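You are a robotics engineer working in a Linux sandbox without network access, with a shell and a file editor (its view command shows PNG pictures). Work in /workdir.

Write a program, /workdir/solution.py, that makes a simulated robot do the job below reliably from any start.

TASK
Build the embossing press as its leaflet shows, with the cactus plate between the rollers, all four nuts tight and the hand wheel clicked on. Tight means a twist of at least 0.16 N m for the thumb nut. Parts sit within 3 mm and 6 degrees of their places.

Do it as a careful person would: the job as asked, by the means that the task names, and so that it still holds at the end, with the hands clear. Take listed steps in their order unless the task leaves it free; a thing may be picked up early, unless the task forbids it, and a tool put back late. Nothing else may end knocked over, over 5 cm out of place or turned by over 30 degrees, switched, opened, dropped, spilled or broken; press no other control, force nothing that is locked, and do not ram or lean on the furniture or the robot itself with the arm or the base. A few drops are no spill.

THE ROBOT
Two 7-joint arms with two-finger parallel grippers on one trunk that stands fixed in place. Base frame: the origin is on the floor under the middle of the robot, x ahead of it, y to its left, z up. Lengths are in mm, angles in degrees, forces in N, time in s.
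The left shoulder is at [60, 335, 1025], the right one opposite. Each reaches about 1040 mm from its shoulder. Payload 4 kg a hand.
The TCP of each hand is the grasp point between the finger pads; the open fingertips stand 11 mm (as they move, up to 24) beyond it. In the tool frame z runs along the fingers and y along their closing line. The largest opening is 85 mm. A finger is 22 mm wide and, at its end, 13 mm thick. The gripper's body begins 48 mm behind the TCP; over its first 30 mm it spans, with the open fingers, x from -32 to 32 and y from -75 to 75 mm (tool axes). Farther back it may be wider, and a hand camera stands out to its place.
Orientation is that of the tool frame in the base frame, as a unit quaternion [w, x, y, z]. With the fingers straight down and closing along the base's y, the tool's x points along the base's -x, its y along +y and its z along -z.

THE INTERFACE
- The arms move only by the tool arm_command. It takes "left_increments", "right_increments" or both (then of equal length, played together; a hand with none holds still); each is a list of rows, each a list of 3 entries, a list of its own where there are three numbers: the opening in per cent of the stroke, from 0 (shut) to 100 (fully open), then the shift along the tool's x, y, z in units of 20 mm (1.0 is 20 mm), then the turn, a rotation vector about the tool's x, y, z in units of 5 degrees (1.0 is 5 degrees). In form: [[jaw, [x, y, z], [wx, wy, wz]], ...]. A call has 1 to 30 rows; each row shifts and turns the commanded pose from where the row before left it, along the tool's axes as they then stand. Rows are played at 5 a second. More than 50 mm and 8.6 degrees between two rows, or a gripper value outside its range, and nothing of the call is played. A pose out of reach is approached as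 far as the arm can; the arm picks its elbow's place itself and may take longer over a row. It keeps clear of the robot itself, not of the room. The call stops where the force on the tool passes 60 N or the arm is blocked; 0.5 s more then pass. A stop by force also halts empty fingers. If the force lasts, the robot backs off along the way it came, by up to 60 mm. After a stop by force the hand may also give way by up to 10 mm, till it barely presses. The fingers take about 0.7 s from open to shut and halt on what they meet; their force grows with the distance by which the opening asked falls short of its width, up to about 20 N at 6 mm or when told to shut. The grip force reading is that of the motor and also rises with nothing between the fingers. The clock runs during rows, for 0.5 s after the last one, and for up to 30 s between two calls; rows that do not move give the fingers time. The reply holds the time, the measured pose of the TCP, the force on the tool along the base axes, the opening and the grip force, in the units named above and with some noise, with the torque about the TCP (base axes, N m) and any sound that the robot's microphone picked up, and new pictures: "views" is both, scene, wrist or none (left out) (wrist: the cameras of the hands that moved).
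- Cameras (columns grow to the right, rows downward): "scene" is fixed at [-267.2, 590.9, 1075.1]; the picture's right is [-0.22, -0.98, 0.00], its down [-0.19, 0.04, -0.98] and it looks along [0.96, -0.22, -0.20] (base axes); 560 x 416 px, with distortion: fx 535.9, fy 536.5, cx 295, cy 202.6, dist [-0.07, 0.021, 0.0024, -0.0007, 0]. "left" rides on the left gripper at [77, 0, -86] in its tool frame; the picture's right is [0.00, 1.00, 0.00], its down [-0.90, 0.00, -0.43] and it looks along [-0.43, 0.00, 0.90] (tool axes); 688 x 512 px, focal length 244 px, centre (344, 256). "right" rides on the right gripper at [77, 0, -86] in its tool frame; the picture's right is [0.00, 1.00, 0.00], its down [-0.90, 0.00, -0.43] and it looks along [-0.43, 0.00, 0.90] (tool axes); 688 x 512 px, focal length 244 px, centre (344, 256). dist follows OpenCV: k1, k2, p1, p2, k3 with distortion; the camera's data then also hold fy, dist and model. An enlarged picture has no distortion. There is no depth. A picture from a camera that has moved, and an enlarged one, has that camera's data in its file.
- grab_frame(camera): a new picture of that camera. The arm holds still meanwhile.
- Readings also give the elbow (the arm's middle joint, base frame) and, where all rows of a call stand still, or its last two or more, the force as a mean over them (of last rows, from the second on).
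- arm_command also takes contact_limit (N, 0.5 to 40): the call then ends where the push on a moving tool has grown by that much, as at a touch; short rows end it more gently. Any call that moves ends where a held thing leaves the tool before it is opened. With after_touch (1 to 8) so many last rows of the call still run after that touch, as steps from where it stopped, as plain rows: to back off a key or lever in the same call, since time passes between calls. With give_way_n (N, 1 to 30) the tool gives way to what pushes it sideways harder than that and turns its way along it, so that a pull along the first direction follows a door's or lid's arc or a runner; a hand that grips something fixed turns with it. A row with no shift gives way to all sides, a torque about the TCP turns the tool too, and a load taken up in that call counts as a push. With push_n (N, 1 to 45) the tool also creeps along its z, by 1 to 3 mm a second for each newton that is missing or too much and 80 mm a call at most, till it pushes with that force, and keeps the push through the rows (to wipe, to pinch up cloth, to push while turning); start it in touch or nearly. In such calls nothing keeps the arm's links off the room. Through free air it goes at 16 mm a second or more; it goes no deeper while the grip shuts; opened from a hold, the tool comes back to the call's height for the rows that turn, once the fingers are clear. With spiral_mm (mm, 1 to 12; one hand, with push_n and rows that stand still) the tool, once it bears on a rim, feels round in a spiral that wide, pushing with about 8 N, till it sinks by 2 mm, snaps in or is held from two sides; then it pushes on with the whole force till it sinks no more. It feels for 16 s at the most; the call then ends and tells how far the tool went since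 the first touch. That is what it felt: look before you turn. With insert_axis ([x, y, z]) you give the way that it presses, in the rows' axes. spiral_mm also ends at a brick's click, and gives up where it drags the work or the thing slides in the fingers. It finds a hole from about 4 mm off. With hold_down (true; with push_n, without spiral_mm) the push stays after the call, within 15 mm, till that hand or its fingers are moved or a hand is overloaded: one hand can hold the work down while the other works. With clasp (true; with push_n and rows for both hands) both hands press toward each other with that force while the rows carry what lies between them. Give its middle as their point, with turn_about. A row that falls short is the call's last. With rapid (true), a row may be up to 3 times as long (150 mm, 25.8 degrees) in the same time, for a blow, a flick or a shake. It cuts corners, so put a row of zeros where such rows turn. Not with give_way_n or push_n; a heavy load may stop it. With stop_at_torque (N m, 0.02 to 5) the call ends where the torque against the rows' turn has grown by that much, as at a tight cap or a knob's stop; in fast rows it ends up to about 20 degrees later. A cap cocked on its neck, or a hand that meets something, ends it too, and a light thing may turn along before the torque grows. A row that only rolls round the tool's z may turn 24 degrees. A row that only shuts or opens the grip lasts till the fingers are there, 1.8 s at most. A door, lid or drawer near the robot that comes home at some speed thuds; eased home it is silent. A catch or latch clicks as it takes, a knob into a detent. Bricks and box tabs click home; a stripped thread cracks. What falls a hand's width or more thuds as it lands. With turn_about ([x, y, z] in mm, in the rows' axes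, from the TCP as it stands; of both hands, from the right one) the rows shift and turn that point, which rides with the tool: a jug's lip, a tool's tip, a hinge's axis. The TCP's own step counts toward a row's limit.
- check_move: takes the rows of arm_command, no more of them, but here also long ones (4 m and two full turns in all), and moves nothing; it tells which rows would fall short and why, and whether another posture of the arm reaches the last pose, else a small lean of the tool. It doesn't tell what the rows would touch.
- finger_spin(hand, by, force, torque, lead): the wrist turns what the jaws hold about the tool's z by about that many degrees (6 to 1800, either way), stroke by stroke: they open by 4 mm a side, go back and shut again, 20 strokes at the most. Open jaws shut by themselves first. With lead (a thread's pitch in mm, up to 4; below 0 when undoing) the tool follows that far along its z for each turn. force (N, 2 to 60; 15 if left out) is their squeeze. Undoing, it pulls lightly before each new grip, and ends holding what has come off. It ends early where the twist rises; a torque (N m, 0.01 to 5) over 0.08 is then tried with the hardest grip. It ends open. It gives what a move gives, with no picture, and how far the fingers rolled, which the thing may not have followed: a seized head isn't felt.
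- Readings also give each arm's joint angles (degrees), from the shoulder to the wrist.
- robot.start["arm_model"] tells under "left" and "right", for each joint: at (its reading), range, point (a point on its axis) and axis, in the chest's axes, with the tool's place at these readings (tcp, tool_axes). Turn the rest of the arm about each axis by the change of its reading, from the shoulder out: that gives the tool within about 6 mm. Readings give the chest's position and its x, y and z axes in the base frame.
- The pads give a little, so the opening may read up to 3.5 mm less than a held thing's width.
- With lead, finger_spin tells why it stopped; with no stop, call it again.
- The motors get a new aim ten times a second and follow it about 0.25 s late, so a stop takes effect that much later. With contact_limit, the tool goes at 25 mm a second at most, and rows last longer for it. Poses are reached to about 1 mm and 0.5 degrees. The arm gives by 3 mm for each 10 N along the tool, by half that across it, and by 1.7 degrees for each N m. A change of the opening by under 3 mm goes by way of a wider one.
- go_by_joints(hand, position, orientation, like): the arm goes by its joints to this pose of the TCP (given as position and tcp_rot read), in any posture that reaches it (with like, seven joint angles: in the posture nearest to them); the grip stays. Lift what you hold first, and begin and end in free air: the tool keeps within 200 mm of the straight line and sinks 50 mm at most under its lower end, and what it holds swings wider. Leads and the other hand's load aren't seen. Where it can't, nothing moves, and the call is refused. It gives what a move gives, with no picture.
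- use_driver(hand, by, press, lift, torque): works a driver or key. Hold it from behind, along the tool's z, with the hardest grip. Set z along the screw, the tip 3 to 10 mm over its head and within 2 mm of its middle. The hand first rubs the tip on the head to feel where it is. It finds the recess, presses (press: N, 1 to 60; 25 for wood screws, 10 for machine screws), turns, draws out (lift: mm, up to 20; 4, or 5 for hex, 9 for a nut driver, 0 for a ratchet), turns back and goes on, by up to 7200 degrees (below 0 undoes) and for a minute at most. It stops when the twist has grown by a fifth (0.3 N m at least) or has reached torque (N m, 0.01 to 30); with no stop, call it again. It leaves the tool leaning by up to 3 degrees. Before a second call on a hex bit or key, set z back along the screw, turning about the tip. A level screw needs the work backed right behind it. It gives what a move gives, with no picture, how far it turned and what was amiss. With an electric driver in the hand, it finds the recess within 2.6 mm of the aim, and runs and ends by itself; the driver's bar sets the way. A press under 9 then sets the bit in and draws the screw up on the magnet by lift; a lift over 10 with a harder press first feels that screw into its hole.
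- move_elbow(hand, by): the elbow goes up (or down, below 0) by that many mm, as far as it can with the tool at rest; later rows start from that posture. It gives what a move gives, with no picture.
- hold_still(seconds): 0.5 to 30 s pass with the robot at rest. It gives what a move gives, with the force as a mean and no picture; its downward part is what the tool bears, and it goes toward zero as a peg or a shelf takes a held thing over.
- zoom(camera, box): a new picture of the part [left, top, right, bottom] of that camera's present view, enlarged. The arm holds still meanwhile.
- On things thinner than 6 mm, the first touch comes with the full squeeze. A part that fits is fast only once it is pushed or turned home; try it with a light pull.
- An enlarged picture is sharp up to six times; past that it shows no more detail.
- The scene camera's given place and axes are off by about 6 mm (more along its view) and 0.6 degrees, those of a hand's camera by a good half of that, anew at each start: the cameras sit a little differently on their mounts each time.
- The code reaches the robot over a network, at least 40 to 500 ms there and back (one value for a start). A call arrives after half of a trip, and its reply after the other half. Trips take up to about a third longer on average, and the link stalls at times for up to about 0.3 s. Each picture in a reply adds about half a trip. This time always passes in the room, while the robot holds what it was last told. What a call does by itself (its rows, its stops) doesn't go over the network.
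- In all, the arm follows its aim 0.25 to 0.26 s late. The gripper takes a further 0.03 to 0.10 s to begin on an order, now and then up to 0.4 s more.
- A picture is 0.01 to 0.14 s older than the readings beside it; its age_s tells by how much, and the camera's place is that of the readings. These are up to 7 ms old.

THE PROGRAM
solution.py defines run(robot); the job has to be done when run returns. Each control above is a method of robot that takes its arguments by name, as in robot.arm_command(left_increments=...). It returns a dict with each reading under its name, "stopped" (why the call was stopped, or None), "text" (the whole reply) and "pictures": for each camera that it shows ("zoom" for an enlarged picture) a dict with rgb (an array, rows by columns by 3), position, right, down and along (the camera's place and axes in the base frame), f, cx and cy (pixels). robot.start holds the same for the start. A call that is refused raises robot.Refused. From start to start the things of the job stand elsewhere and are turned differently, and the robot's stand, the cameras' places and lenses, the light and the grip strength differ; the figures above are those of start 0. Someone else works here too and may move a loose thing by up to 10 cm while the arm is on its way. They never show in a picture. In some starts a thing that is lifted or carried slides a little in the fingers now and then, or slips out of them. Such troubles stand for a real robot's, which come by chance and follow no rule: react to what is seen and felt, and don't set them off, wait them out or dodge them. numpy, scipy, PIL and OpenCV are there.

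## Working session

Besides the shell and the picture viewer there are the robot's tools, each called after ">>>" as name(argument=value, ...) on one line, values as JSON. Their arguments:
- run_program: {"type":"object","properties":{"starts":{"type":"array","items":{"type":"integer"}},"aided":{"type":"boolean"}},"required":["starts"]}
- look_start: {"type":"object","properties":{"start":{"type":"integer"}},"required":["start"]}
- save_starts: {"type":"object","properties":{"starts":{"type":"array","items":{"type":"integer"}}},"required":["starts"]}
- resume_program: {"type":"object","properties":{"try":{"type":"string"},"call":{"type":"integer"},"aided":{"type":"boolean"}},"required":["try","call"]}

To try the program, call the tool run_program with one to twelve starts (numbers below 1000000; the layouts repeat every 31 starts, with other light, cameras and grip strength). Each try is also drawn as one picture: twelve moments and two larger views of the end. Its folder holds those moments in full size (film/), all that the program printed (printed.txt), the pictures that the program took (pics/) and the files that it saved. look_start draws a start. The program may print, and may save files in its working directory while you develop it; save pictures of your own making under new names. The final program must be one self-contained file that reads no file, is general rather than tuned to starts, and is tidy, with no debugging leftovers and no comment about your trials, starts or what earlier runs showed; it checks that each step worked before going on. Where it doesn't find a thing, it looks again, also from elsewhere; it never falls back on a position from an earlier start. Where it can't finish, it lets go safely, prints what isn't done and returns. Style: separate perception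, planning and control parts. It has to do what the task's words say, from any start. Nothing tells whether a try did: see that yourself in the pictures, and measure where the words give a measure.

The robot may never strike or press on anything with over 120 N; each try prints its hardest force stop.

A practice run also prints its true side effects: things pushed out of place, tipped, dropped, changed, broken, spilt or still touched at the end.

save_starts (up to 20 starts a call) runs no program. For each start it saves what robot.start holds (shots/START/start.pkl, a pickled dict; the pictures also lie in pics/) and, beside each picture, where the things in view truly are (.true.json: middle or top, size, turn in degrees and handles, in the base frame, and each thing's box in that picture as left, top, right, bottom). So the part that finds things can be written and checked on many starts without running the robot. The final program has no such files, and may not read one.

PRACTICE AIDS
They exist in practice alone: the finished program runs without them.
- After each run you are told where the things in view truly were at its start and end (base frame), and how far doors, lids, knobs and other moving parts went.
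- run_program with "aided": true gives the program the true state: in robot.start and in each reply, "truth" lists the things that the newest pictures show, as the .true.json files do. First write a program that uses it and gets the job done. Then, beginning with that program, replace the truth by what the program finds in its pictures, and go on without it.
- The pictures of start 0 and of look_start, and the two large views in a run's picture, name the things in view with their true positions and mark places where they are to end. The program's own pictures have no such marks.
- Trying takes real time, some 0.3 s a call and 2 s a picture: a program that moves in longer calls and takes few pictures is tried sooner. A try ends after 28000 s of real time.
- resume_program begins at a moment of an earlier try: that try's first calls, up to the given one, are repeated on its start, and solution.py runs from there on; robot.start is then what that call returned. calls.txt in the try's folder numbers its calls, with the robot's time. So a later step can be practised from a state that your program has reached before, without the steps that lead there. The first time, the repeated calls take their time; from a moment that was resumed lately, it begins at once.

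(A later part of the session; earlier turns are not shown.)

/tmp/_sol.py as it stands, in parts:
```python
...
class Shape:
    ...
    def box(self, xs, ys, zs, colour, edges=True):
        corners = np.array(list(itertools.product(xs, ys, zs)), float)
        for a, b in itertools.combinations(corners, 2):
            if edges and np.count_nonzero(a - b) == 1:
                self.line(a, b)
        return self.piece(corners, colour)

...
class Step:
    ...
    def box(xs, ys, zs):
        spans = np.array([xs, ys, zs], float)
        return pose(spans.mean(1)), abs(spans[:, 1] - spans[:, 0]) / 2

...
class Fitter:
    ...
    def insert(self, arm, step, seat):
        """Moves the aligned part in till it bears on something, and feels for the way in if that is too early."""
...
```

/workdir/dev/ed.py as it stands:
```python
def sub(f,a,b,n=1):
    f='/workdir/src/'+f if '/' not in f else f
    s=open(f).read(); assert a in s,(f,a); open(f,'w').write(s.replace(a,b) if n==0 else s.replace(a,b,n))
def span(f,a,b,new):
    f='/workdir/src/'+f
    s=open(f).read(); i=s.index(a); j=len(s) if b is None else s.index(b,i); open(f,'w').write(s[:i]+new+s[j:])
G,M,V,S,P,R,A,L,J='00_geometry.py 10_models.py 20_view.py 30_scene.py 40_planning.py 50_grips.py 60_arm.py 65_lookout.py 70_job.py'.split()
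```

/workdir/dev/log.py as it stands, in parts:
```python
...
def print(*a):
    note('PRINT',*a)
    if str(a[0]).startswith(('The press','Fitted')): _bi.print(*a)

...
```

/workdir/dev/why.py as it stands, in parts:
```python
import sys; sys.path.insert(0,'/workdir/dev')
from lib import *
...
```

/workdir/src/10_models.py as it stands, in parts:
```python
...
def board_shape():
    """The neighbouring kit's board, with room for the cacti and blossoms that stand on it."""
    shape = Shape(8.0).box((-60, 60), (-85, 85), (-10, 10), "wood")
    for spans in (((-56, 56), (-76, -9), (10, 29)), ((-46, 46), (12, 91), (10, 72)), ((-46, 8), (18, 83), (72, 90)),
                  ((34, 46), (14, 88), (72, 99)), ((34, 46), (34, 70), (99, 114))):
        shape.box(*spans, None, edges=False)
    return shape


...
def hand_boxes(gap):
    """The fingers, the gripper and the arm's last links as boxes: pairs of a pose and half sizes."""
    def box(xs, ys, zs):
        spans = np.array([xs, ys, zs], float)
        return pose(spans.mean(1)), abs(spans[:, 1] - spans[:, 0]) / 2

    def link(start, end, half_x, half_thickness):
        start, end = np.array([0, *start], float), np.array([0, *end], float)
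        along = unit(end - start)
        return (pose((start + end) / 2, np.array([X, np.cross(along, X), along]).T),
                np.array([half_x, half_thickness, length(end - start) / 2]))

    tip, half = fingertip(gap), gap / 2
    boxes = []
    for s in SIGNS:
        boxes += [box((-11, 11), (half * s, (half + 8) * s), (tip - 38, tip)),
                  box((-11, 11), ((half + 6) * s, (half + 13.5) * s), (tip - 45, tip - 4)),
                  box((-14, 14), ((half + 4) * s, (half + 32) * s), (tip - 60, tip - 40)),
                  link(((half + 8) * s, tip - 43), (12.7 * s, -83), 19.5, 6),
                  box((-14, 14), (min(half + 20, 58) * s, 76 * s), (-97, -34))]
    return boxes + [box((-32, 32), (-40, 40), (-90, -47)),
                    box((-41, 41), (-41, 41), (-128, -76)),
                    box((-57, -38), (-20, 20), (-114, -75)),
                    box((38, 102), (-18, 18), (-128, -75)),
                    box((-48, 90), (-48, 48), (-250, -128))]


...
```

```bash
cd /workdir && ls runs/023_start123/film | head -20 | tr '\n' ' '; python3 - <<'E'
import cv2,glob,numpy as np
fs=sorted(glob.glob('/workdir/runs/023_start119/film/*.png'))
ims=[cv2.imread(f) for f in fs]; print([i.shape for i in ims][:2])
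ims=[cv2.resize(i,(400,300)) for i in ims[:12]]
cv2.imwrite('/workdir/view/a.png',np.vstack([np.hstack(ims[k:k+4]) for k in (0,4,8)]))
E
```

```text
00_0s.png 01_97s.png 02_139s.png 03_225s.png 04_357s.png 05_499s.png 06_768s.png 07_1005s.png 08_1282s.png 09_1680s.png 10_2028s.png 11_2484s.png [(400, 640, 3), (400, 640, 3)]
```

View /workdir/view/a.png

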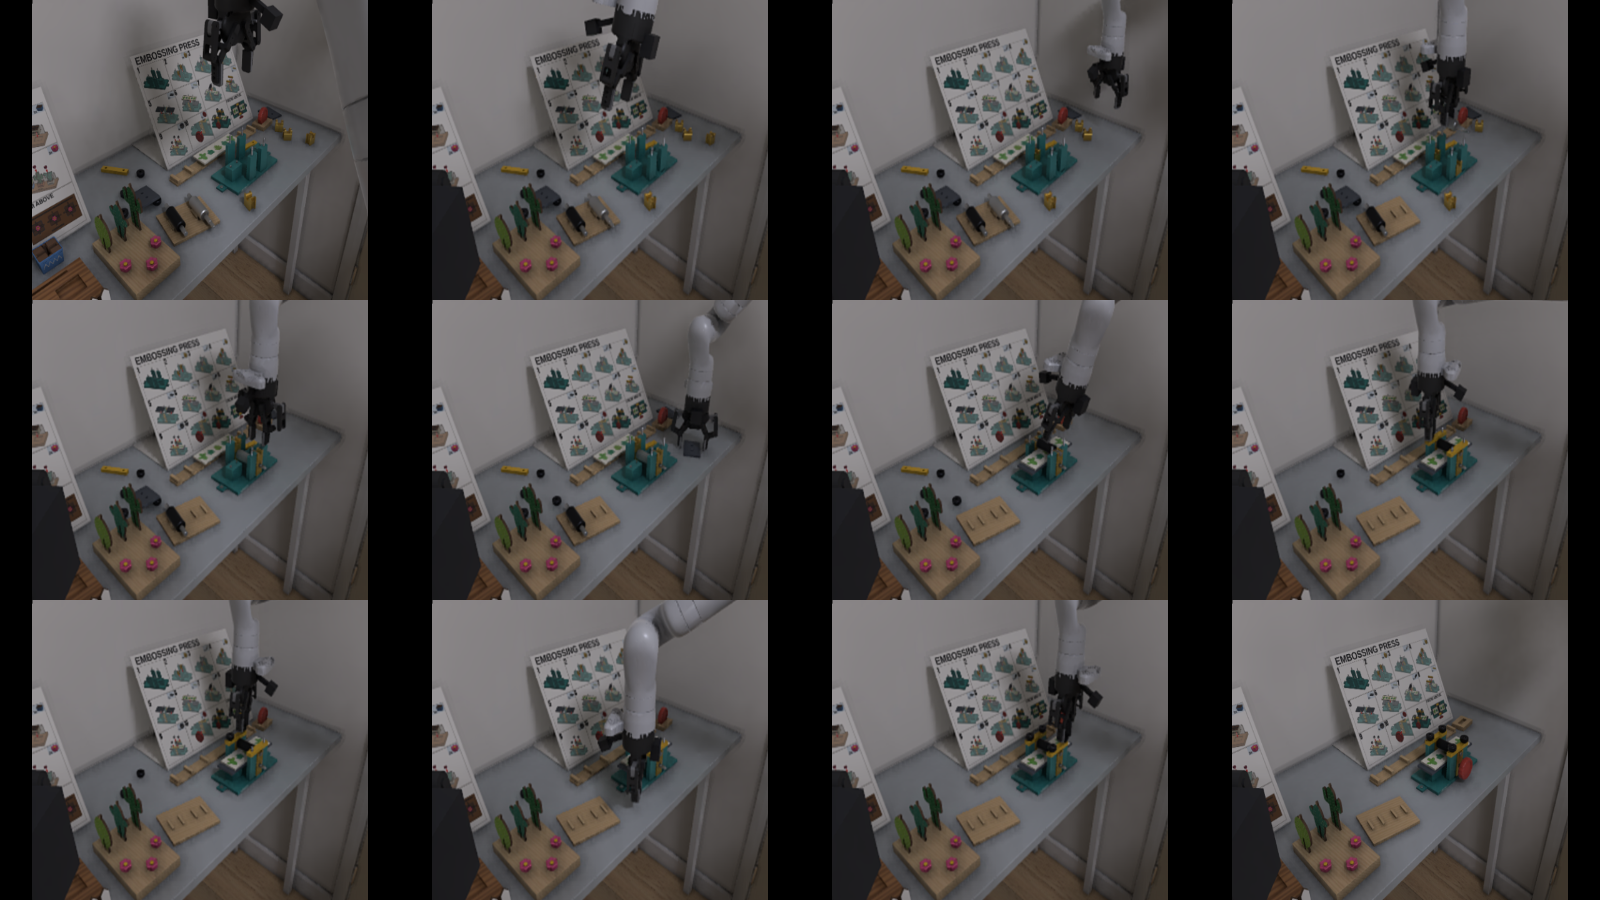

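```bash
cd /workdir && python3 - <<'E'
import cv2,glob,numpy as np
fs=sorted(glob.glob('/workdir/runs/023_start119/film/*.png'))
out=[]
for k,(x,y) in ((0,(385,50)),(1,(365,70)),(3,(400,100)),(4,(425,140))):
    im=cv2.imread(fs[k]); im=(255*np.clip(im/90.,0,1)**.7).astype(np.uint8); out.append(cv2.resize(im[max(0,y-50):y+60,x-60:x+60][:110],(300,275),interpolation=cv2.INTER_CUBIC))
cv2.imwrite('/workdir/view/a.png',np.hstack(out))
E
```

```text
(no output)
```

View /workdir/view/a.png

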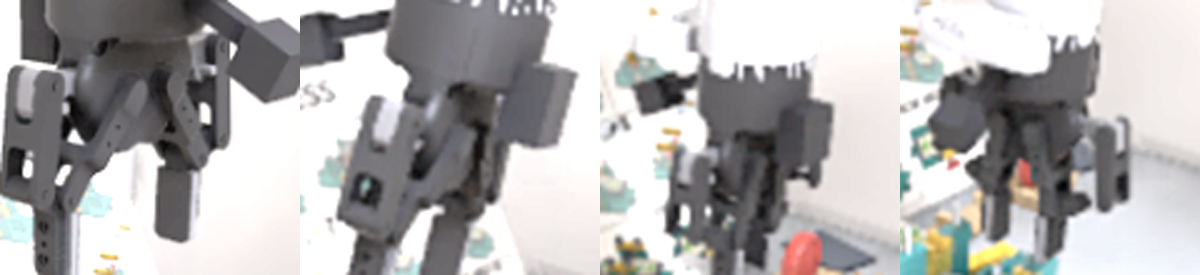

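```bash
cd /workdir && export OMP_NUM_THREADS=1 OPENBLAS_NUM_THREADS=1; python3 - <<'E'
import sys; sys.path.insert(0,'/workdir/dev')
from ed import *
sub(M,"box((-57, -38), (-20, 20), (-114, -75))","box((-56, -38), (-16, 16), (-114, -75))")
sub(M,"((34, 46), (14, 88), (72, 99)), ((34, 46), (34, 70), (99, 114))","((35, 45), (15, 87), (72, 97)), ((35, 45), (34, 70), (97, 114))")
E
python3 dev/why.py 023_start123,-385,123 | grep -v '^    '; for s in 105 106 107 108 109 110 111 112 113 114; do echo -n "022_start$s "; done > /tmp/s022.txt; (timeout 560 python3 dev/plan.py 023_start121,21 023_start123,21 023_start117,22 023_start119,21 023_start125,21 > /tmp/p1.txt 2>&1 &  timeout 560 python3 dev/plan.py 022_start110 022_start112 022_start113 022_start114 021_start98,21 021_start101,23 > /tmp/p2.txt 2>&1; wait); cat /tmp/p1.txt /tmp/p2.txt | cut -c1-190
```

```text
thumb nut [-384.69  123.06    6.87 -179.24    0.09    0.06] lift [ 0.  0. 30.]
  right {24.0: (56, 0)} 0.6
  left {24.0: (359, 2)} 0.9
== 023_start121,21
  left feed table TROUBLE no feed table can be found [] 8s
  left feed table FAILED 8s
  cactus plate STAGE cactus plate [ -27.  107. -177.] skew 0 right w52 grip [55.4  0.  19.9] tilt 7 7 open 16 16 cost 76 firm True to [176. -57.   3.  90.   0.   0.] 17s
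  back cap bar STAGE cap bar [262. 173. -24.] skew 8 right w16 grip [-20.    0.  -24.1] tilt 8 0 open 12 16 cost 49 firm True to [176. -57.   5.  90.   0. 180.] 32s
  front cap bar STAGE cap bar [-321.   63.  -84.] skew 0 right w16 grip [-39.5   0.  -25.4] tilt 37 37 open 9 16 cost 119 firm False to [176. -57.   5.  60.   0. 180.] 38s
  thumb nut 1 STAGE thumb nut [-259.  -33.  175.] skew 0 right w24 grip [ 0.  15.1 23.1] tilt 3 45 open 16 16 cost 68 firm False to [-121.  -87.    7.  165.    0.    0.] 44s
  stagings 7 75s
== 023_start123,21
  lower front block STAGE bearing block [235. -49. -44.] skew 0 right w28 grip [  0.  -16.6 -16.6] tilt 45 45 open 16 16 cost 94 firm True to [161. -69.  10. -60.  -0. -90.] 3s
  lower front block STAGE bearing block [161. -69. -60.] skew 0 right w28 grip [ 0.  17.7 10.2] tilt 30 60 open 16 16 cost 89 firm True to [161. -69.  16. 120.   0.   0.] 6s
  left feed table STAGE feed table [-337.  274.  -78.] skew 0 left w54 grip [ -5.4   0.  -21.4] tilt 31 30 open 16 16 cost 96 firm False to [161. -69.   3.   0.   0. 180.] 14s
  black roller STAGE thumb nut [-262.  -60. -177.] skew 0 right w24 grip [ 0.  11.  22.5] tilt 39 8 open 16 16 cost 36 firm True to [-121.  -87.    7. -150.    0.    0.] 46s
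  front cap bar TROUBLE no cap bar can be found [] 48s
  front cap bar FAILED 48s
  stagings 8 83s
== 023_start117,22
  left feed table STAGE cap bar [345. -38. -91.] skew 45 left w16 grip [-26.2   0.  -23.2] tilt 15 15 open 64 16 cost 51 firm True to [-148.  -78.    5. -120.    0.  180.] 18s
  stagings 4 49s
== 023_start119,21
  right feed table STAGE feed table [ 332.  138. -103.] skew 60 right w54 grip [ 24.    0.  -18.7] tilt 0 0 open 31 16 cost 31 firm True to [170. -63.   3.  90.   0. 180.] 9s
  left feed table STAGE feed table [-289.  119.  -98.] skew 0 left w54 grip [ -8.7   0.  -21. ] tilt 12 22 open 16 16 cost 75 firm False to [170. -63.   3.  30.   0. 180.] 11s
  front cap bar TROUBLE the cap bar can't be taken hold of [array([-280.,  280.,    5.,  -58.,   -0.,   -0.])] 23s
  front cap bar FAILED 23s
  stagings 6 64s
== 023_start125,21
  lower back block STAGE bearing block [242. -66. -73.] skew 0 left w28 grip [  0.  -14.9 -19.4] tilt 38 53 open 16 9 cost 126 firm True to [197. -96.  10.  -0.  -0. -90.] 3s
  lower back block STAGE bearing block [197. -96.  -0.] skew 0 right w28 grip [ 0.  22.5 17.3] tilt 37 53 open 16 9 cost 96 firm True to [215.  36.  16. 120.   0.   0.] 10s
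  right feed table STAGE cap bar [ 302.  -33. -141.] skew 0 right w16 grip [  0.    0.  -21.1] tilt 15 0 open 16 16 cost 11 firm True to [215.  36.   5.  90.   0. 180.] 21s
  right feed table TROUBLE the feed table can't be taken hold of [array([347., -41.,   3., -28.,  -0.,  -0.]), array([-275.,  153.,   14.,   -8.,    1.,    0.])] 102s
  right feed table FAILED 102s
  left feed table TROUBLE no feed table can be found [] 102s
  left feed table FAILED 102s
  cactus plate STAGE cactus plate [-16. 107.  -5.] skew 0 right w52 grip [-52.3   0.   21.4] tilt 15 15 open 16 16 cost 103 firm False to [281.  42.   3.  90.   0.   0.] 104s
  cactus plate STAGE hand wheel [282. 128. -11.] skew 0 right w55 grip [ 0.  -5.  -8.5] tilt 0 0 open 16 16 cost 2 firm True to [-121.  -87.   28.  180.    0.  180.] 106s
  front cap bar STAGE cap bar [-361.  209.  -78.] skew 0 left w16 grip [-23.5   0.  -23.4] tilt 30 30 open 16 16 cost 103 firm True to [215.  36.   5.  30.   0. 180.] 116s
  thumb nut 2 STAGE thumb nut [-360.  122.  180.] skew 0 left w24 grip [ 0.   4.  26.7] tilt 0 0 open 16 16 cost 60 firm False to [ 80. -96.   7.  90.   0.   0.] 134s
  thumb nut 4 TROUBLE no thumb nut can be found [] 144s
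  thumb nut 4 FAILED 144s
  stagings 9 150s
== 022_start110
  right feed table TROUBLE the feed table can't be taken hold of [array([-299.,  284.,    3.,  -42.,    0.,    0.])] 11s
  right feed table FAILED 11s
  left feed table TROUBLE no feed table can be found [] 11s
  left feed table FAILED 11s
  front cap bar STAGE cap bar [-383.  123.  -27.] skew 15 right w16 grip [-48.7   0.  -15.9] tilt 47 53 open 28 16 cost 106 firm True to [209. -69.   9.  30.   0. 180.] 29s
  stagings 6 100s
== 022_start112
  lower back block STAGE bearing block [211. -77. -59.] skew 0 right w28 grip [  0.  -18.6 -10.7] tilt 60 30 open 16 16 cost 113 firm True to [179.  -3.  10.  30.   0. -90.] 12s
  front cap bar STAGE cap bar [301. 212. -41.] skew 45 left w16 grip [ -9.6   0.  -23.2] tilt 23 22 open 52 16 cost 54 firm True to [296. -69.   5.  90.   0. 180.] 41s
  stagings 6 64s
== 022_start113
  front cap bar TROUBLE the cap bar can't be taken hold of [array([-317.,  299.,    5., -158.,   -0.,   -0.])] 34s
  front cap bar FAILED 34s
  stagings 5 60s
== 022_start114
  upper back block STAGE bearing block [281. 240. -46.] skew 45 left w19 grip [-26.2   0.   20.1] tilt 53 53 open 28 16 cost 87 firm True to [203. -84.  16.  90.   0.   0.] 6s
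  upper front block [339. 208.] left w19 grip [-21.9   0.   21.9] tilt 45 45 open 16 16 cost 80 firm True to [  0. -40.  58. 180.   0.   0.] 8s
  front cap bar STAGE cap bar [-270.  274. -109.] skew 0 left w16 grip [-39.5   0.  -27.8] tilt 23 22 open 16 16 cost 120 firm False to [-292.  -81.    5. -120.    0. -180.] 20s
  thumb nut 4 TROUBLE no thumb nut can be found [] 27s
  thumb nut 4 FAILED 27s
  stagings 2 38s
== 021_start98,21
  right feed table STAGE feed table [ -35.  -89. -174.] skew 0 left w80 grip [  0.  -16.6 -14.8] tilt 30 30 open 5 5 cost 125 firm False to [167. -69.   3. 150.   0. 180.] 9s
  back cap bar STAGE cap bar [ 330.  -38. -118.] skew 8 right w16 grip [ 24.7   0.  -24.9] tilt 11 7 open 12 16 cost 76 firm True to [ 167.  -69.    5. -120.    0. -180.] 21s
  stagings 4 44s
== 021_start101,23
  back cap bar STAGE cap bar [ 329.   35. -102.] skew 17 right w16 grip [-13.4   0.  -25.8] tilt 11 7 open 20 16 cost 62 firm True to [ 191.  -57.    5.  -90.    0. -180.] 20s
  thumb nut 1 STAGE thumb nut [-298.  110.   96.] skew 0 left w24 grip [ 0.  16.4 21.4] tilt 61 30 open 16 16 cost 103 firm False to [-304.  -27.    7. -135.    0.    0.] 25s
  stagings 4 42s
```

```bash
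cd /workdir && wc -l src/* && cat src/50_grips.py
```

```text
   224 src/00_geometry.py
   268 src/10_models.py
   260 src/20_view.py
   489 src/30_scene.py
   252 src/40_planning.py
   368 src/50_grips.py
   152 src/60_arm.py
   201 src/65_lookout.py
   389 src/70_job.py
  2603 total


# ======================================================================================
# Planning: grips and transfers
# ======================================================================================

APPROACH = 42.0
BENCH_GAP = 0.5
FIRM_AREA = 55


@dataclass
class Grips:
    """All grips on a kind of thing: the tool's pose in the thing's axes, the width held, a cost, whether
    the pads cover enough of it to push it home, and which grip is the shallowest from the same way."""
    tools: np.ndarray
    widths: np.ndarray
    costs: np.ndarray
    firm: np.ndarray
    shallowest: np.ndarray


def approaches(kind, pinch):
    """Yields the distinct ways to come at a pair of faces, as the tool's axes at a point between them."""
    axis, met = np.eye(3)[pinch.axis], set()
    half_turns = [same for same in kind.symmetries if np.allclose(same @ same, np.eye(4))
                  and np.allclose(abs(same), np.eye(4))]
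    for degrees, sign, offset in itertools.product(np.arange(0, 360, 7.5), SIGNS, pinch.offsets):
        fingers = rotation(degrees * axis) @ np.roll(axis, 1)
        way = pose(offset, np.array([np.cross(sign * axis, fingers), sign * axis, fingers]).T)
        key = min(tuple((same @ way).round(3).flat) for same in half_turns)
        if key not in met:
            met.add(key)
            yield way


@functools.cache
def grips_on(kind):
    """A grip costs more the less of the faces the pads cover and the farther they are from the middle."""
    found = []
    for pinch in kind.pinches:
        face = np.array(list(itertools.product(*[np.arange(low + 0.5, high) if high > low else [0.0]
                                                 for low, high in pinch.spans])))
        ample = min(len(face), 22 * min(high - low for low, high in pinch.spans if high > low), 330)
        for way in approaches(kind, pinch):
            across, _, along = apply(inverse(way), face).T
            body = apply(inverse(way), kind.shape.cloud)
            deepest = body[abs(body[:, 0]) < 34, 2].min() + fingertip(pinch.width) + 44
            first = len(found)
            for bite in np.arange(pinch.least_bite, min(deepest, 12.5)):
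                pad = (abs(across) < 11) & (along < bite) & (along > bite - 36)
                if pad.sum() >= 16 and (pad & (abs(across) < 9) & (along < bite - 1.5)).sum() >= 8:
                    firm = pad.sum() >= min(FIRM_AREA, 0.6 * ample)
                    cost = (12 * max(0, np.log(ample / pad.sum())) + 0.5 * abs(face[pad].mean(0) @ way[:3, 0])
                            + 0.05 * abs(bite - 5) + 15 * (pinch is not kind.pinches[0]) + 15 * (not firm))
                    found.append((way @ shift(z=bite - fingertip(pinch.width)), pinch.width, cost, firm, first))
    return Grips(*(np.array(column) for column in zip(*found)))


def clear_of_bench(tools, widths):
    """For a stack of tool poses, whether the hand stays above the bench while it holds these widths and lets go."""
    clear = np.zeros(len(tools), bool)
    for width in set(widths):
        own = widths == width
        for boxes, gap in ((hand_boxes(width)[:10], BENCH_GAP), (hand_boxes(width)[10:], 8),
                           (hand_boxes(min(width + 9, FULL_GAP))[:10], BENCH_GAP)):
            own[own] = height_over_bench(tools[own], boxes) > gap
        clear |= own
    return clear


@dataclass
class Stance:
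    """A hand at a thing: the tool's pose, the opening with which it comes or goes, and a cost.

    The open hand goes in farther by the lead, where its fingertips have to be at their full depth early.
    """
    tool: np.ndarray
    opening: float
    cost: float
    lead: float = 0.0


class Stances:
    """For each grip on a thing at a place, how well an arm can stand there with it.

    The hand takes the thing up from there along the way out, or leaves it there after bringing it in.
    A thing that lies askew to the place, to be turned by the shutting fingers, is given as points.
    """

    def __init__(self, arm, kind, place, obstacles, way_out=LIFT * Z, allowed=True, grips=None, spinning=False, askew=None):
        self.arm, self.grips, self.way_out = arm, grips or grips_on(kind), way_out
        self.spinning, self.askew = spinning, askew is not None and Obstacles([askew])
        self.places = kind.squared(place) @ kind.symmetries
        self.obstacles = obstacles.near(place[:3, 3], 330)
        self.known, self.open_ways = {}, {}
        downward = -self.grips.tools[:, :3, 2] @ self.places[:, 2, :3].T
        grips, places = np.nonzero((downward > (0.998 if spinning else 0.42)) & np.reshape(allowed, (-1, 1)))
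        tools = self.places[places] @ self.grips.tools[grips]
        clear = clear_of_bench(tools, self.grips.widths[grips])
        tools, grips, places = tools[clear], grips[clear], places[clear]
        self.above_bench = np.isin(np.arange(len(downward)), grips)
        posture = Posture(arm.shoulder, tools)
        spare = np.minimum(posture.spare, Posture(arm.shoulder, pose(tools[:, :3, 3] + way_out, tools[:, :3, :3])).spare)
        cost = (0.5 * angle(tools[:, :3, 2], -Z) + 1.5 * np.maximum(0, 8 - spare)
                + abs(posture.roll) / (6 if spinning else 40))
        for miss in arm.misses:
            nearness = np.exp(-np.square(tools[:, :3, 3] - miss[:3, 3]).sum(1) / 25 ** 2)
            cost += 30 * nearness * (abs(tools[:, :3, 1] @ miss[:3, 1]) > 0.97)
        self.costs = np.full(downward.shape, np.inf)
        self.costs[grips, places] = np.where(spare > 0, cost, np.inf)
        self.least = self.costs.min(1)

    def room(self, stance, width, limit):
        """The least clearance of the hand at the thing, on its way out with it and on its way without."""
        tool, opening = stance.tool, stance.opening
        checks = [(tool @ shift(z=stance.lead), opening), (tool, width)]
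        checks += [(tool @ shift(z=-APPROACH * share), opening) for share in (0.3, 0.65, 1)]
        checks += [(moved(tool, self.way_out * share), width) for share in (0.3, 0.65, 1)]
        checks += [(tool @ turn(Z, a), opening) for a in range(30, 360, 30) if self.spinning]
        for place, gap in checks:
            limit = self.obstacles.clearance(place, hand_boxes(gap), limit)
            if limit < 1:
                break
        return limit

    def straddling(self, tool, width, cost):
        """The narrowest stance, if any, in which the askew thing passes between the pads from edge to edge."""
        across, _, along = apply(inverse(tool), self.askew.points).T
        across = across[along < fingertip(width) - 3]
        if all((abs(across - edge) < 4).any() for edge in (-8, 8)):
            for opening in np.minimum(width + np.array([12, 20, 28, 40, 52, 64]), FULL_GAP):
                lead, boxes = fingertip(width) - fingertip(opening), hand_boxes(opening)
                entry = tool @ shift(z=lead)
                if self.askew.clearance(entry, boxes, 3) >= 3 and height_over_bench(entry, boxes) > 0:
                    return [Stance(tool, opening, cost + 4, lead)]
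        return []

    def stance(self, tool, width, cost):
        """The stance at a tool pose with the opening that serves best, or None if the hand has no room."""
        square = [Stance(tool, min(width + spare, FULL_GAP), cost + penalty) for spare, penalty in ((9, 4), (16, 0))]
        found = []
        for stance in self.straddling(tool, width, cost) if self.askew else square:
            room = self.room(stance, width, 5.0)
            if room < 1 or arm_room(self.arm, Posture(self.arm.shoulder, tool).joints) < 15:
                break
            found.append(replace(stance, cost=stance.cost + 3 * (5 - room)))
        return cheapest(found)

    def is_open(self, grip, k):
        """Whether the hand has room for the shallowest grip that comes the same way as this one."""
        grip = self.grips.shallowest[grip]
        if (grip, k) not in self.open_ways:
            boxes = hand_boxes(min(self.grips.widths[grip] + 9, FULL_GAP))
            self.open_ways[grip, k] = self.obstacles.clearance(self.places[k] @ self.grips.tools[grip], boxes, 1) > 0
        return self.open_ways[grip, k]

    def best(self, grip):
        """The best clear stance with one of the grips, or None."""
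        if grip not in self.known:
            found = None
            for k in self.costs[grip].argsort()[:14]:
                if self.costs[grip, k] < (found.cost if found else np.inf) and self.is_open(grip, k):
                    tool = self.places[k] @ self.grips.tools[grip]
                    found = cheapest([found, self.stance(tool, self.grips.widths[grip], self.costs[grip, k])])
            self.known[grip] = found
        return self.known[grip]

    def usable(self, allowed, most=80):
        """Which of the allowed grips have a clear stance, as far as the cheapest ones go."""
        usable, costs = np.zeros(len(self.least), bool), np.where(allowed, self.grips.costs + self.least, np.inf)
        for grip in costs.argsort()[:1500]:
            if usable.sum() == most or np.isinf(costs[grip]):
                break
            usable[grip] = self.best(grip) is not None
        return usable


def cheapest(options):
    return min(filter(None, options), key=lambda option: option.cost, default=None)


@dataclass
class Transfer:
    """How an arm takes a thing from one place to another. hold is the thing's pose in the tool's axes."""
    arm: object
    hold: np.ndarray
    width: float
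    take: Stance
    lift: np.ndarray
    leave: Stance
    firm: bool
    cost: float

    @property
    def place(self):
        return self.leave.tool @ self.hold


def plan_transfer(takes, leaves, bound=np.inf):
    """The best transfer by a grip that serves at both places and costs less than the bound, or None."""
    grips, best = takes.grips, None
    least = grips.costs + takes.least + leaves.least
    for tried, grip in enumerate(least.argsort()[:900]):
        if least[grip] >= bound - 2 or best and tried > 120:
            break
        take = takes.best(grip)
        leave = take and leaves.best(grip)
        if leave and grips.costs[grip] + take.cost + leave.cost < bound:
            bound = grips.costs[grip] + take.cost + leave.cost
            best = Transfer(takes.arm, inverse(grips.tools[grip]), grips.widths[grip], take, takes.way_out, leave,
                            grips.firm[grip], bound)
    return best


@dataclass
class Load:
    """A thing in the hand: its pose in the tool's axes, the width held and the opening that frees it."""
    kind: Kind
    hold: np.ndarray
    width: float
    opening: float

    @property
    def grips(self):
        return Grips(inverse(self.hold)[None], np.array([self.width]), np.zeros(1), np.ones(1, bool), np.zeros(1, int))


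def places_on(spot, kind, up):
    """Poses in which a thing lies on a spot with one of its axes up."""
    for degrees in range(0, 360, 360 if kind.round_axis is not None and kind.round_axis @ up else 30):
        axes = rotation(degrees * Z) @ upright(up)
        yield pose(spot - kind.lowest(pose(axes=axes)) * Z, axes)


class Planner:
    """Chooses which thing is to be moved next for a step, and how. The first of the arms builds the press."""

    # Where the fingers would meet the bench before the thing does, it is let go so far above it.
    CLEARANCES = (0, 4, 9)
    # Where a thing can't be gripped squarely, the shutting fingers roll and turn it by one of these.
    SKEWS = [(roll, yaw) for rolls in ((0, 8, -8), (14, -14)) for size in (0, 15, 30, 45, 60)
             for roll in rolls for yaw in sorted({size, -size})][1:]

    def __init__(self, scene, arms):
        self.scene, self.arms = scene, arms

    def obstacles(self, without=()):
        return Obstacles(self.scene.clouds(without))

    def choose(self, kind):
        """The loose thing of a kind that is to be tried first."""
        return min(self.scene.all(kind), key=lambda thing: (
            1000 * thing.failures + self.arms[0].distance(thing.position) - 300 * thing.score))

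    def hindrance(self, thing):
        """The topmost of the loose parts that lie on a thing, or else one that lies on the press, or None."""
        others = self.scene.loose_parts(but=thing)
        above = [other for other in others if other.lies_on(thing)]
        above = above or [other for other in others if (abs(other.position[:2]) < (90, 55)).all() and other.score > Scene.GOOD]
        return max(above, key=lambda other: other.position[2], default=None)

    def neighbours(self, thing):
        """The loose parts that may be in the way of a hand at the thing, the nearest first."""
        def gap(other):
            return np.linalg.norm(other.cloud - thing.position, axis=1).min() - thing.kind.radius

        return sorted((other for other in self.scene.loose_parts(but=thing) if gap(other) < 25), key=gap)

    def spots(self, thing, away_from=None):
        """Free spots for a thing, the handiest first."""
        def cost(spot):
            point, room = spot
            main, other = (arm.distance(point) for arm in self.arms)
            crowding = 5 * max(0, 150 - length(point - away_from.position)) if away_from else 0
            return (2 * max(0, thing.kind.radius + 30 - room) + max(0, main - 660) + 0.3 * max(0, other - 800)
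                    + 0.05 * length(point - thing.position) + crowding)

        spots = self.scene.free_spots(min(thing.kind.radius, 45) + 4, [thing])
        return [point for point, _ in sorted(spots, key=cost)[:6]]

    def takes(self, thing):
        """Yields the arms' stances at a thing: the square ones, then those for each of the skews that changes it."""
        obstacles, lift = self.obstacles([thing]), lift_for(thing, Obstacles(self.scene.solid_clouds([thing])))
        yield [Stances(arm, thing.kind, thing.place, obstacles, lift) for arm in self.arms]
        lengthwise = thing.place[:3, np.ptp(thing.kind.shape.corners, axis=0).argmax()]
        for roll, yaw in self.SKEWS:
            place = pose(thing.position, rotation(yaw * Z) @ rotation(roll * lengthwise) @ thing.place[:3, :3])
            if not thing.is_at(place, 1, 4) and (not roll or thing.kind is CAP_BAR):
                yield [Stances(arm, thing.kind, place, obstacles, lift, askew=thing.cloud) for arm in self.arms]

    def seats(self, step, thing):
        """The stances in which a step's part can be brought home."""
        grips, spinning = grips_on(step.kind), step.kind is NUT
        allowed = grips.widths == step.kind.pinches[0].width
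        if spinning:
            allowed &= abs(grips.tools[:, :2, 3]).max(1) < 2
        return Stances(self.arms[0], step.kind, step.seat, self.obstacles([thing]), -step.standoff * step.way, allowed,
                       spinning=spinning)

    def fitting(self, kind, up, clearance):
        """The grips with which a thing can be laid down with one of its axes up, as far as the bench goes."""
        return Stances(self.arms[0], kind, next(places_on(clearance * Z, kind, up)), Obstacles([])).above_bench

    def staging(self, thing, takes, seats=None, away_from=None):
        """A transfer that lays a thing on a free spot, or None.

        Given stances at its seat, it is laid so that it can go on from there with a firm grip. Failing
        that, it is laid the right way up, or else on a side from which it can be set the right way up.
        """
        kind, obstacles, spots = thing.kind, self.obstacles([thing]), self.spots(thing, away_from)
        sides = dict.fromkeys(tuple(up) for up, _ in kind.rests)
        goals = [(Z, seats)] * bool(seats) + [(np.array(up), None) for up in sides]
        for (up, onward), clearance in itertools.product(goals, self.CLEARANCES):
            fitting = self.fitting(kind, up, clearance)
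            usable = [(take, grips) for take in takes for grips in [take.usable(fitting)] if grips.any()]
            if not usable:
                continue
            righting = self.fitting(kind, Z, clearance)
            onward_grips = onward.usable(righting & onward.grips.firm) if onward else righting
            for spot in spots:
                best = None
                for (take, grips), place in itertools.product(usable, places_on(spot + clearance * Z, kind, up)):
                    leaves = Stances(take.arm, kind, place, obstacles, allowed=grips)
                    transfer = plan_transfer(take, leaves, best.cost if best else np.inf)
                    if transfer:
                        retakes = Stances(self.arms[0], kind, moved(place, -clearance * Z), obstacles, allowed=onward_grips)
                        then = plan_transfer(retakes, onward or retakes)
                        extra = then and then.cost / 2 + 20 * (take.arm is not self.arms[0])
                        best = cheapest([best, then and replace(transfer, cost=transfer.cost + extra)])
                if best:
                    return best
        return None

    def aside(self, thing, away_from):
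        """A transfer that takes a thing out of another's way, or None."""
        return next(filter(None, (self.staging(thing, takes, away_from=away_from) for takes in self.takes(thing))), None)

    def toward_seat(self, step, thing):
        """A transfer of a step's part and whether it ends in the seat, rather than on the bench; or None and False."""
        seats = self.seats(step, thing)
        for k, takes in enumerate(self.takes(thing)):
            direct = plan_transfer(takes[0], seats) if k == 0 else None
            staging = None if direct and direct.firm else self.staging(thing, takes, seats)
            if staging or direct:
                return staging or direct, not staging
        return None, False

    def slide(self, step, thing):
        """A transfer that slides a part, which is in the press but has shifted, back to its seat; or None."""
        arm, obstacles = self.arms[0], self.obstacles([thing])
        return plan_transfer(*(Stances(arm, step.kind, place, obstacles, 0 * Z) for place in (thing.place, step.seat)))

    def spin(self, step, nut):
        """A transfer that goes nowhere, for turning a nut that sits on its stud; or None."""
        stances = self.seats(replace(step, seat=nut.place), nut)
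        return plan_transfer(stances, stances)

    def put_down(self, arm):
        """A stance in which an arm can lay what it holds on a free spot, or None."""
        load, obstacles = arm.load, self.obstacles()
        spots = self.spots(Thing(load.kind, arm.aim @ load.hold))
        for (up, _), clearance, spot in itertools.product(load.kind.rests, self.CLEARANCES, spots):
            stance = cheapest(Stances(arm, load.kind, place, obstacles, grips=load.grips).best(0)
                              for place in places_on(spot + clearance * Z, load.kind, up))
            if stance:
                return stance
        return None
```

```bash
cd /workdir && cat dev/why.py && cat dev/plan.py && cat /tmp/s021.txt /tmp/s022.txt /tmp/s023.txt
```

```text
import sys; sys.path.insert(0,'/workdir/dev')
from lib import *
import collections
def why(b,th,n=3,width=None):
    sc=b.scene; ob=b.planner.obstacles([th]); lift=lift_for(th,Obstacles(sc.solid_clouds([th]))); print(th.kind.name,show(th.place),'lift',lift)
    named=[('frame',FRAME.cloud),('wood',np.vstack([sc.cells[sc.wood]+h*Z for h in (3,11)]))]+[(t.kind.name,t.cloud) for t in sc.everything() if t is not th]
    for a in b.arms:
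        t=time.time(); s=Stances(a,th.kind,th.place,ob,lift); u=s.usable(True); ok=np.isfinite(s.least)
        print(' ',a.side,{float(w):(int((ok&(s.grips.widths==w)).sum()),int((u&(s.grips.widths==w)).sum())) for w in set(s.grips.widths)},round(time.time()-t,1))
        for w in set(s.grips.widths):
            for g in np.argsort(s.least+s.grips.costs+1e9*(s.grips.widths!=w))[:n]:
                if ok[g] and s.grips.widths[g]==w:
                    tool=s.places[s.costs[g].argmin()]@s.grips.tools[g]; o=min(w+9,FULL_GAP)
                    c={k:round(c,1) for k,pts in named+[('wall',np.zeros((0,3)))] if (c:=Obstacles([pts]).clearance(tool,hand_boxes(o),3))<1}
                    print('   ',w,show(tool).round(),round(s.least[g]+s.grips.costs[g]),round(s.room(Stance(tool,o,0),w,5),1),'wall' if 'wall' in c else c)
def pick(b,x,y): return min(b.scene.things,key=lambda t:length(t.position[:2]-(x,y)))
if __name__=='__main__':
    for a in sys.argv[1:]:
        r,x,y=a.split(','); b=state(r); why(b,pick(b,float(x),float(y)),2)
import sys; sys.path.insert(0,'/workdir/dev')
from lib import *
def desc(tr): return tr and f'{tr.arm.side} w{tr.width} grip {inverse(tr.hold)[:3,3].round(1)} tilt {angle(tr.take.tool[:3,2],-Z):.0f} {angle(tr.leave.tool[:3,2],-Z):.0f} open {tr.take.opening-tr.width:.0f} {tr.leave.opening-tr.width:.0f} cost {tr.cost:.0f} firm {tr.firm} to {show(tr.place).round()}'
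def plan_all(b,verbose=True,routes=True):
    sc=b.scene; T=[time.time()]
    def say(*a):
        print(*a,f'{time.time()-T[0]:.0f}s',flush=True)
    def go(arm,goal,what):
        if routes and not Routes(arm,goal,b.lookout.obstacles()).first(): say('  NO ROUTE',what,show(goal).round())
        arm.aim=goal; arm.joints=Posture(arm.shoulder,goal).joints
    def carry(th,tr,end):
        arm=tr.arm; go(arm,pose(Routes.OPEN_AIR,pointing(-Z,unit((Routes.OPEN_AIR-arm.shoulder[:3,3])*[1,1,0])))if 0 else parking_poses(arm)[0],'park') if 0 else None
        arm.gap=FULL_GAP; go(arm,tr.take.tool@shift(z=-APPROACH),'reach')
        sc.things.remove(th); arm.load=Load(th.kind,tr.hold,tr.width,0); arm.gap=tr.width
        arm.aim=moved(tr.take.tool,tr.lift); arm.joints=Posture(arm.shoulder,arm.aim).joints
        go(arm,end,'carry'); arm.load=None; arm.gap=FULL_GAP
        arm.aim=tr.leave.tool@shift(z=-APPROACH); arm.joints=Posture(arm.shoulder,arm.aim).joints
    def relay(th,tr):
        skew=difference(th.kind.nearest(tr.take.tool@tr.hold,th.place),th.place)[1]
        if verbose or skew>5 or tr.cost>75 or not tr.firm or th.kind is not cur[0].kind: say(' ',cur[0].name,'STAGE',th.kind.name,show(th.place)[[0,1,3]].round(),f'skew {skew:.0f}',desc(tr))
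        carry(th,tr,moved(tr.leave.tool,LIFT*Z)); sc.things.append(Thing(th.kind,moved(tr.place,-th.kind.lowest(tr.place)*Z))); n[0]+=1
    def install(step,th,tr):
        if verbose or tr.cost>75 or not tr.firm or tr.arm is not b.arms[0]: say(' ',step.name,show(th.place)[:2].round(),desc(tr))
        carry(th,tr,moved(tr.leave.tool,-step.standoff*step.way)); sc.seated[step]=Thing(step.kind,step.seat); return True
    b.lookout.inspect=lambda th:th; b.lookout.hunt=lambda *a:None; b.handler.relay=relay; b.fitter.install=install
    cur=[None]; n=[0]
    for step in b.open_steps():
        cur[0]=step
        for k in range(6):
            try: b.attempt(step)
            except Trouble as e:
                say(' ',step.name,'TROUBLE',e,[show(t.place).round() for t in sc.all(step.kind) if t.failures])
                if not sc.all(step.kind) or min(t.failures for t in sc.all(step.kind))>0: break
            if step in sc.seated: break
        if step not in sc.seated: say(' ',step.name,'FAILED'); sc.seated[step]=Thing(step.kind,step.seat); sc.things=[t for t in sc.things if not(t.kind is step.kind and t.failures)]
    say('  stagings',n[0])
if __name__=='__main__':
    for a in sys.argv[1:]:
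        r,*n=a.split(','); print('==',a); plan_all(state(r,*map(int,n)),False)
021_start93,23 021_start94,21 021_start95,21 021_start96,22 021_start97,22 021_start98,21 021_start99,21 021_start100,21 021_start101,23 021_start102,21 021_start103,21 021_start104,21 022_start105 022_start106 022_start107 022_start108 022_start109 022_start110 022_start111 022_start112 022_start113 022_start114 023_start115,22 023_start116,21 023_start117,22 023_start118,22 023_start119,21 023_start120,23 023_start121,21 023_start123,21 023_start125,21 023_start126,21 023_start127,22 
```

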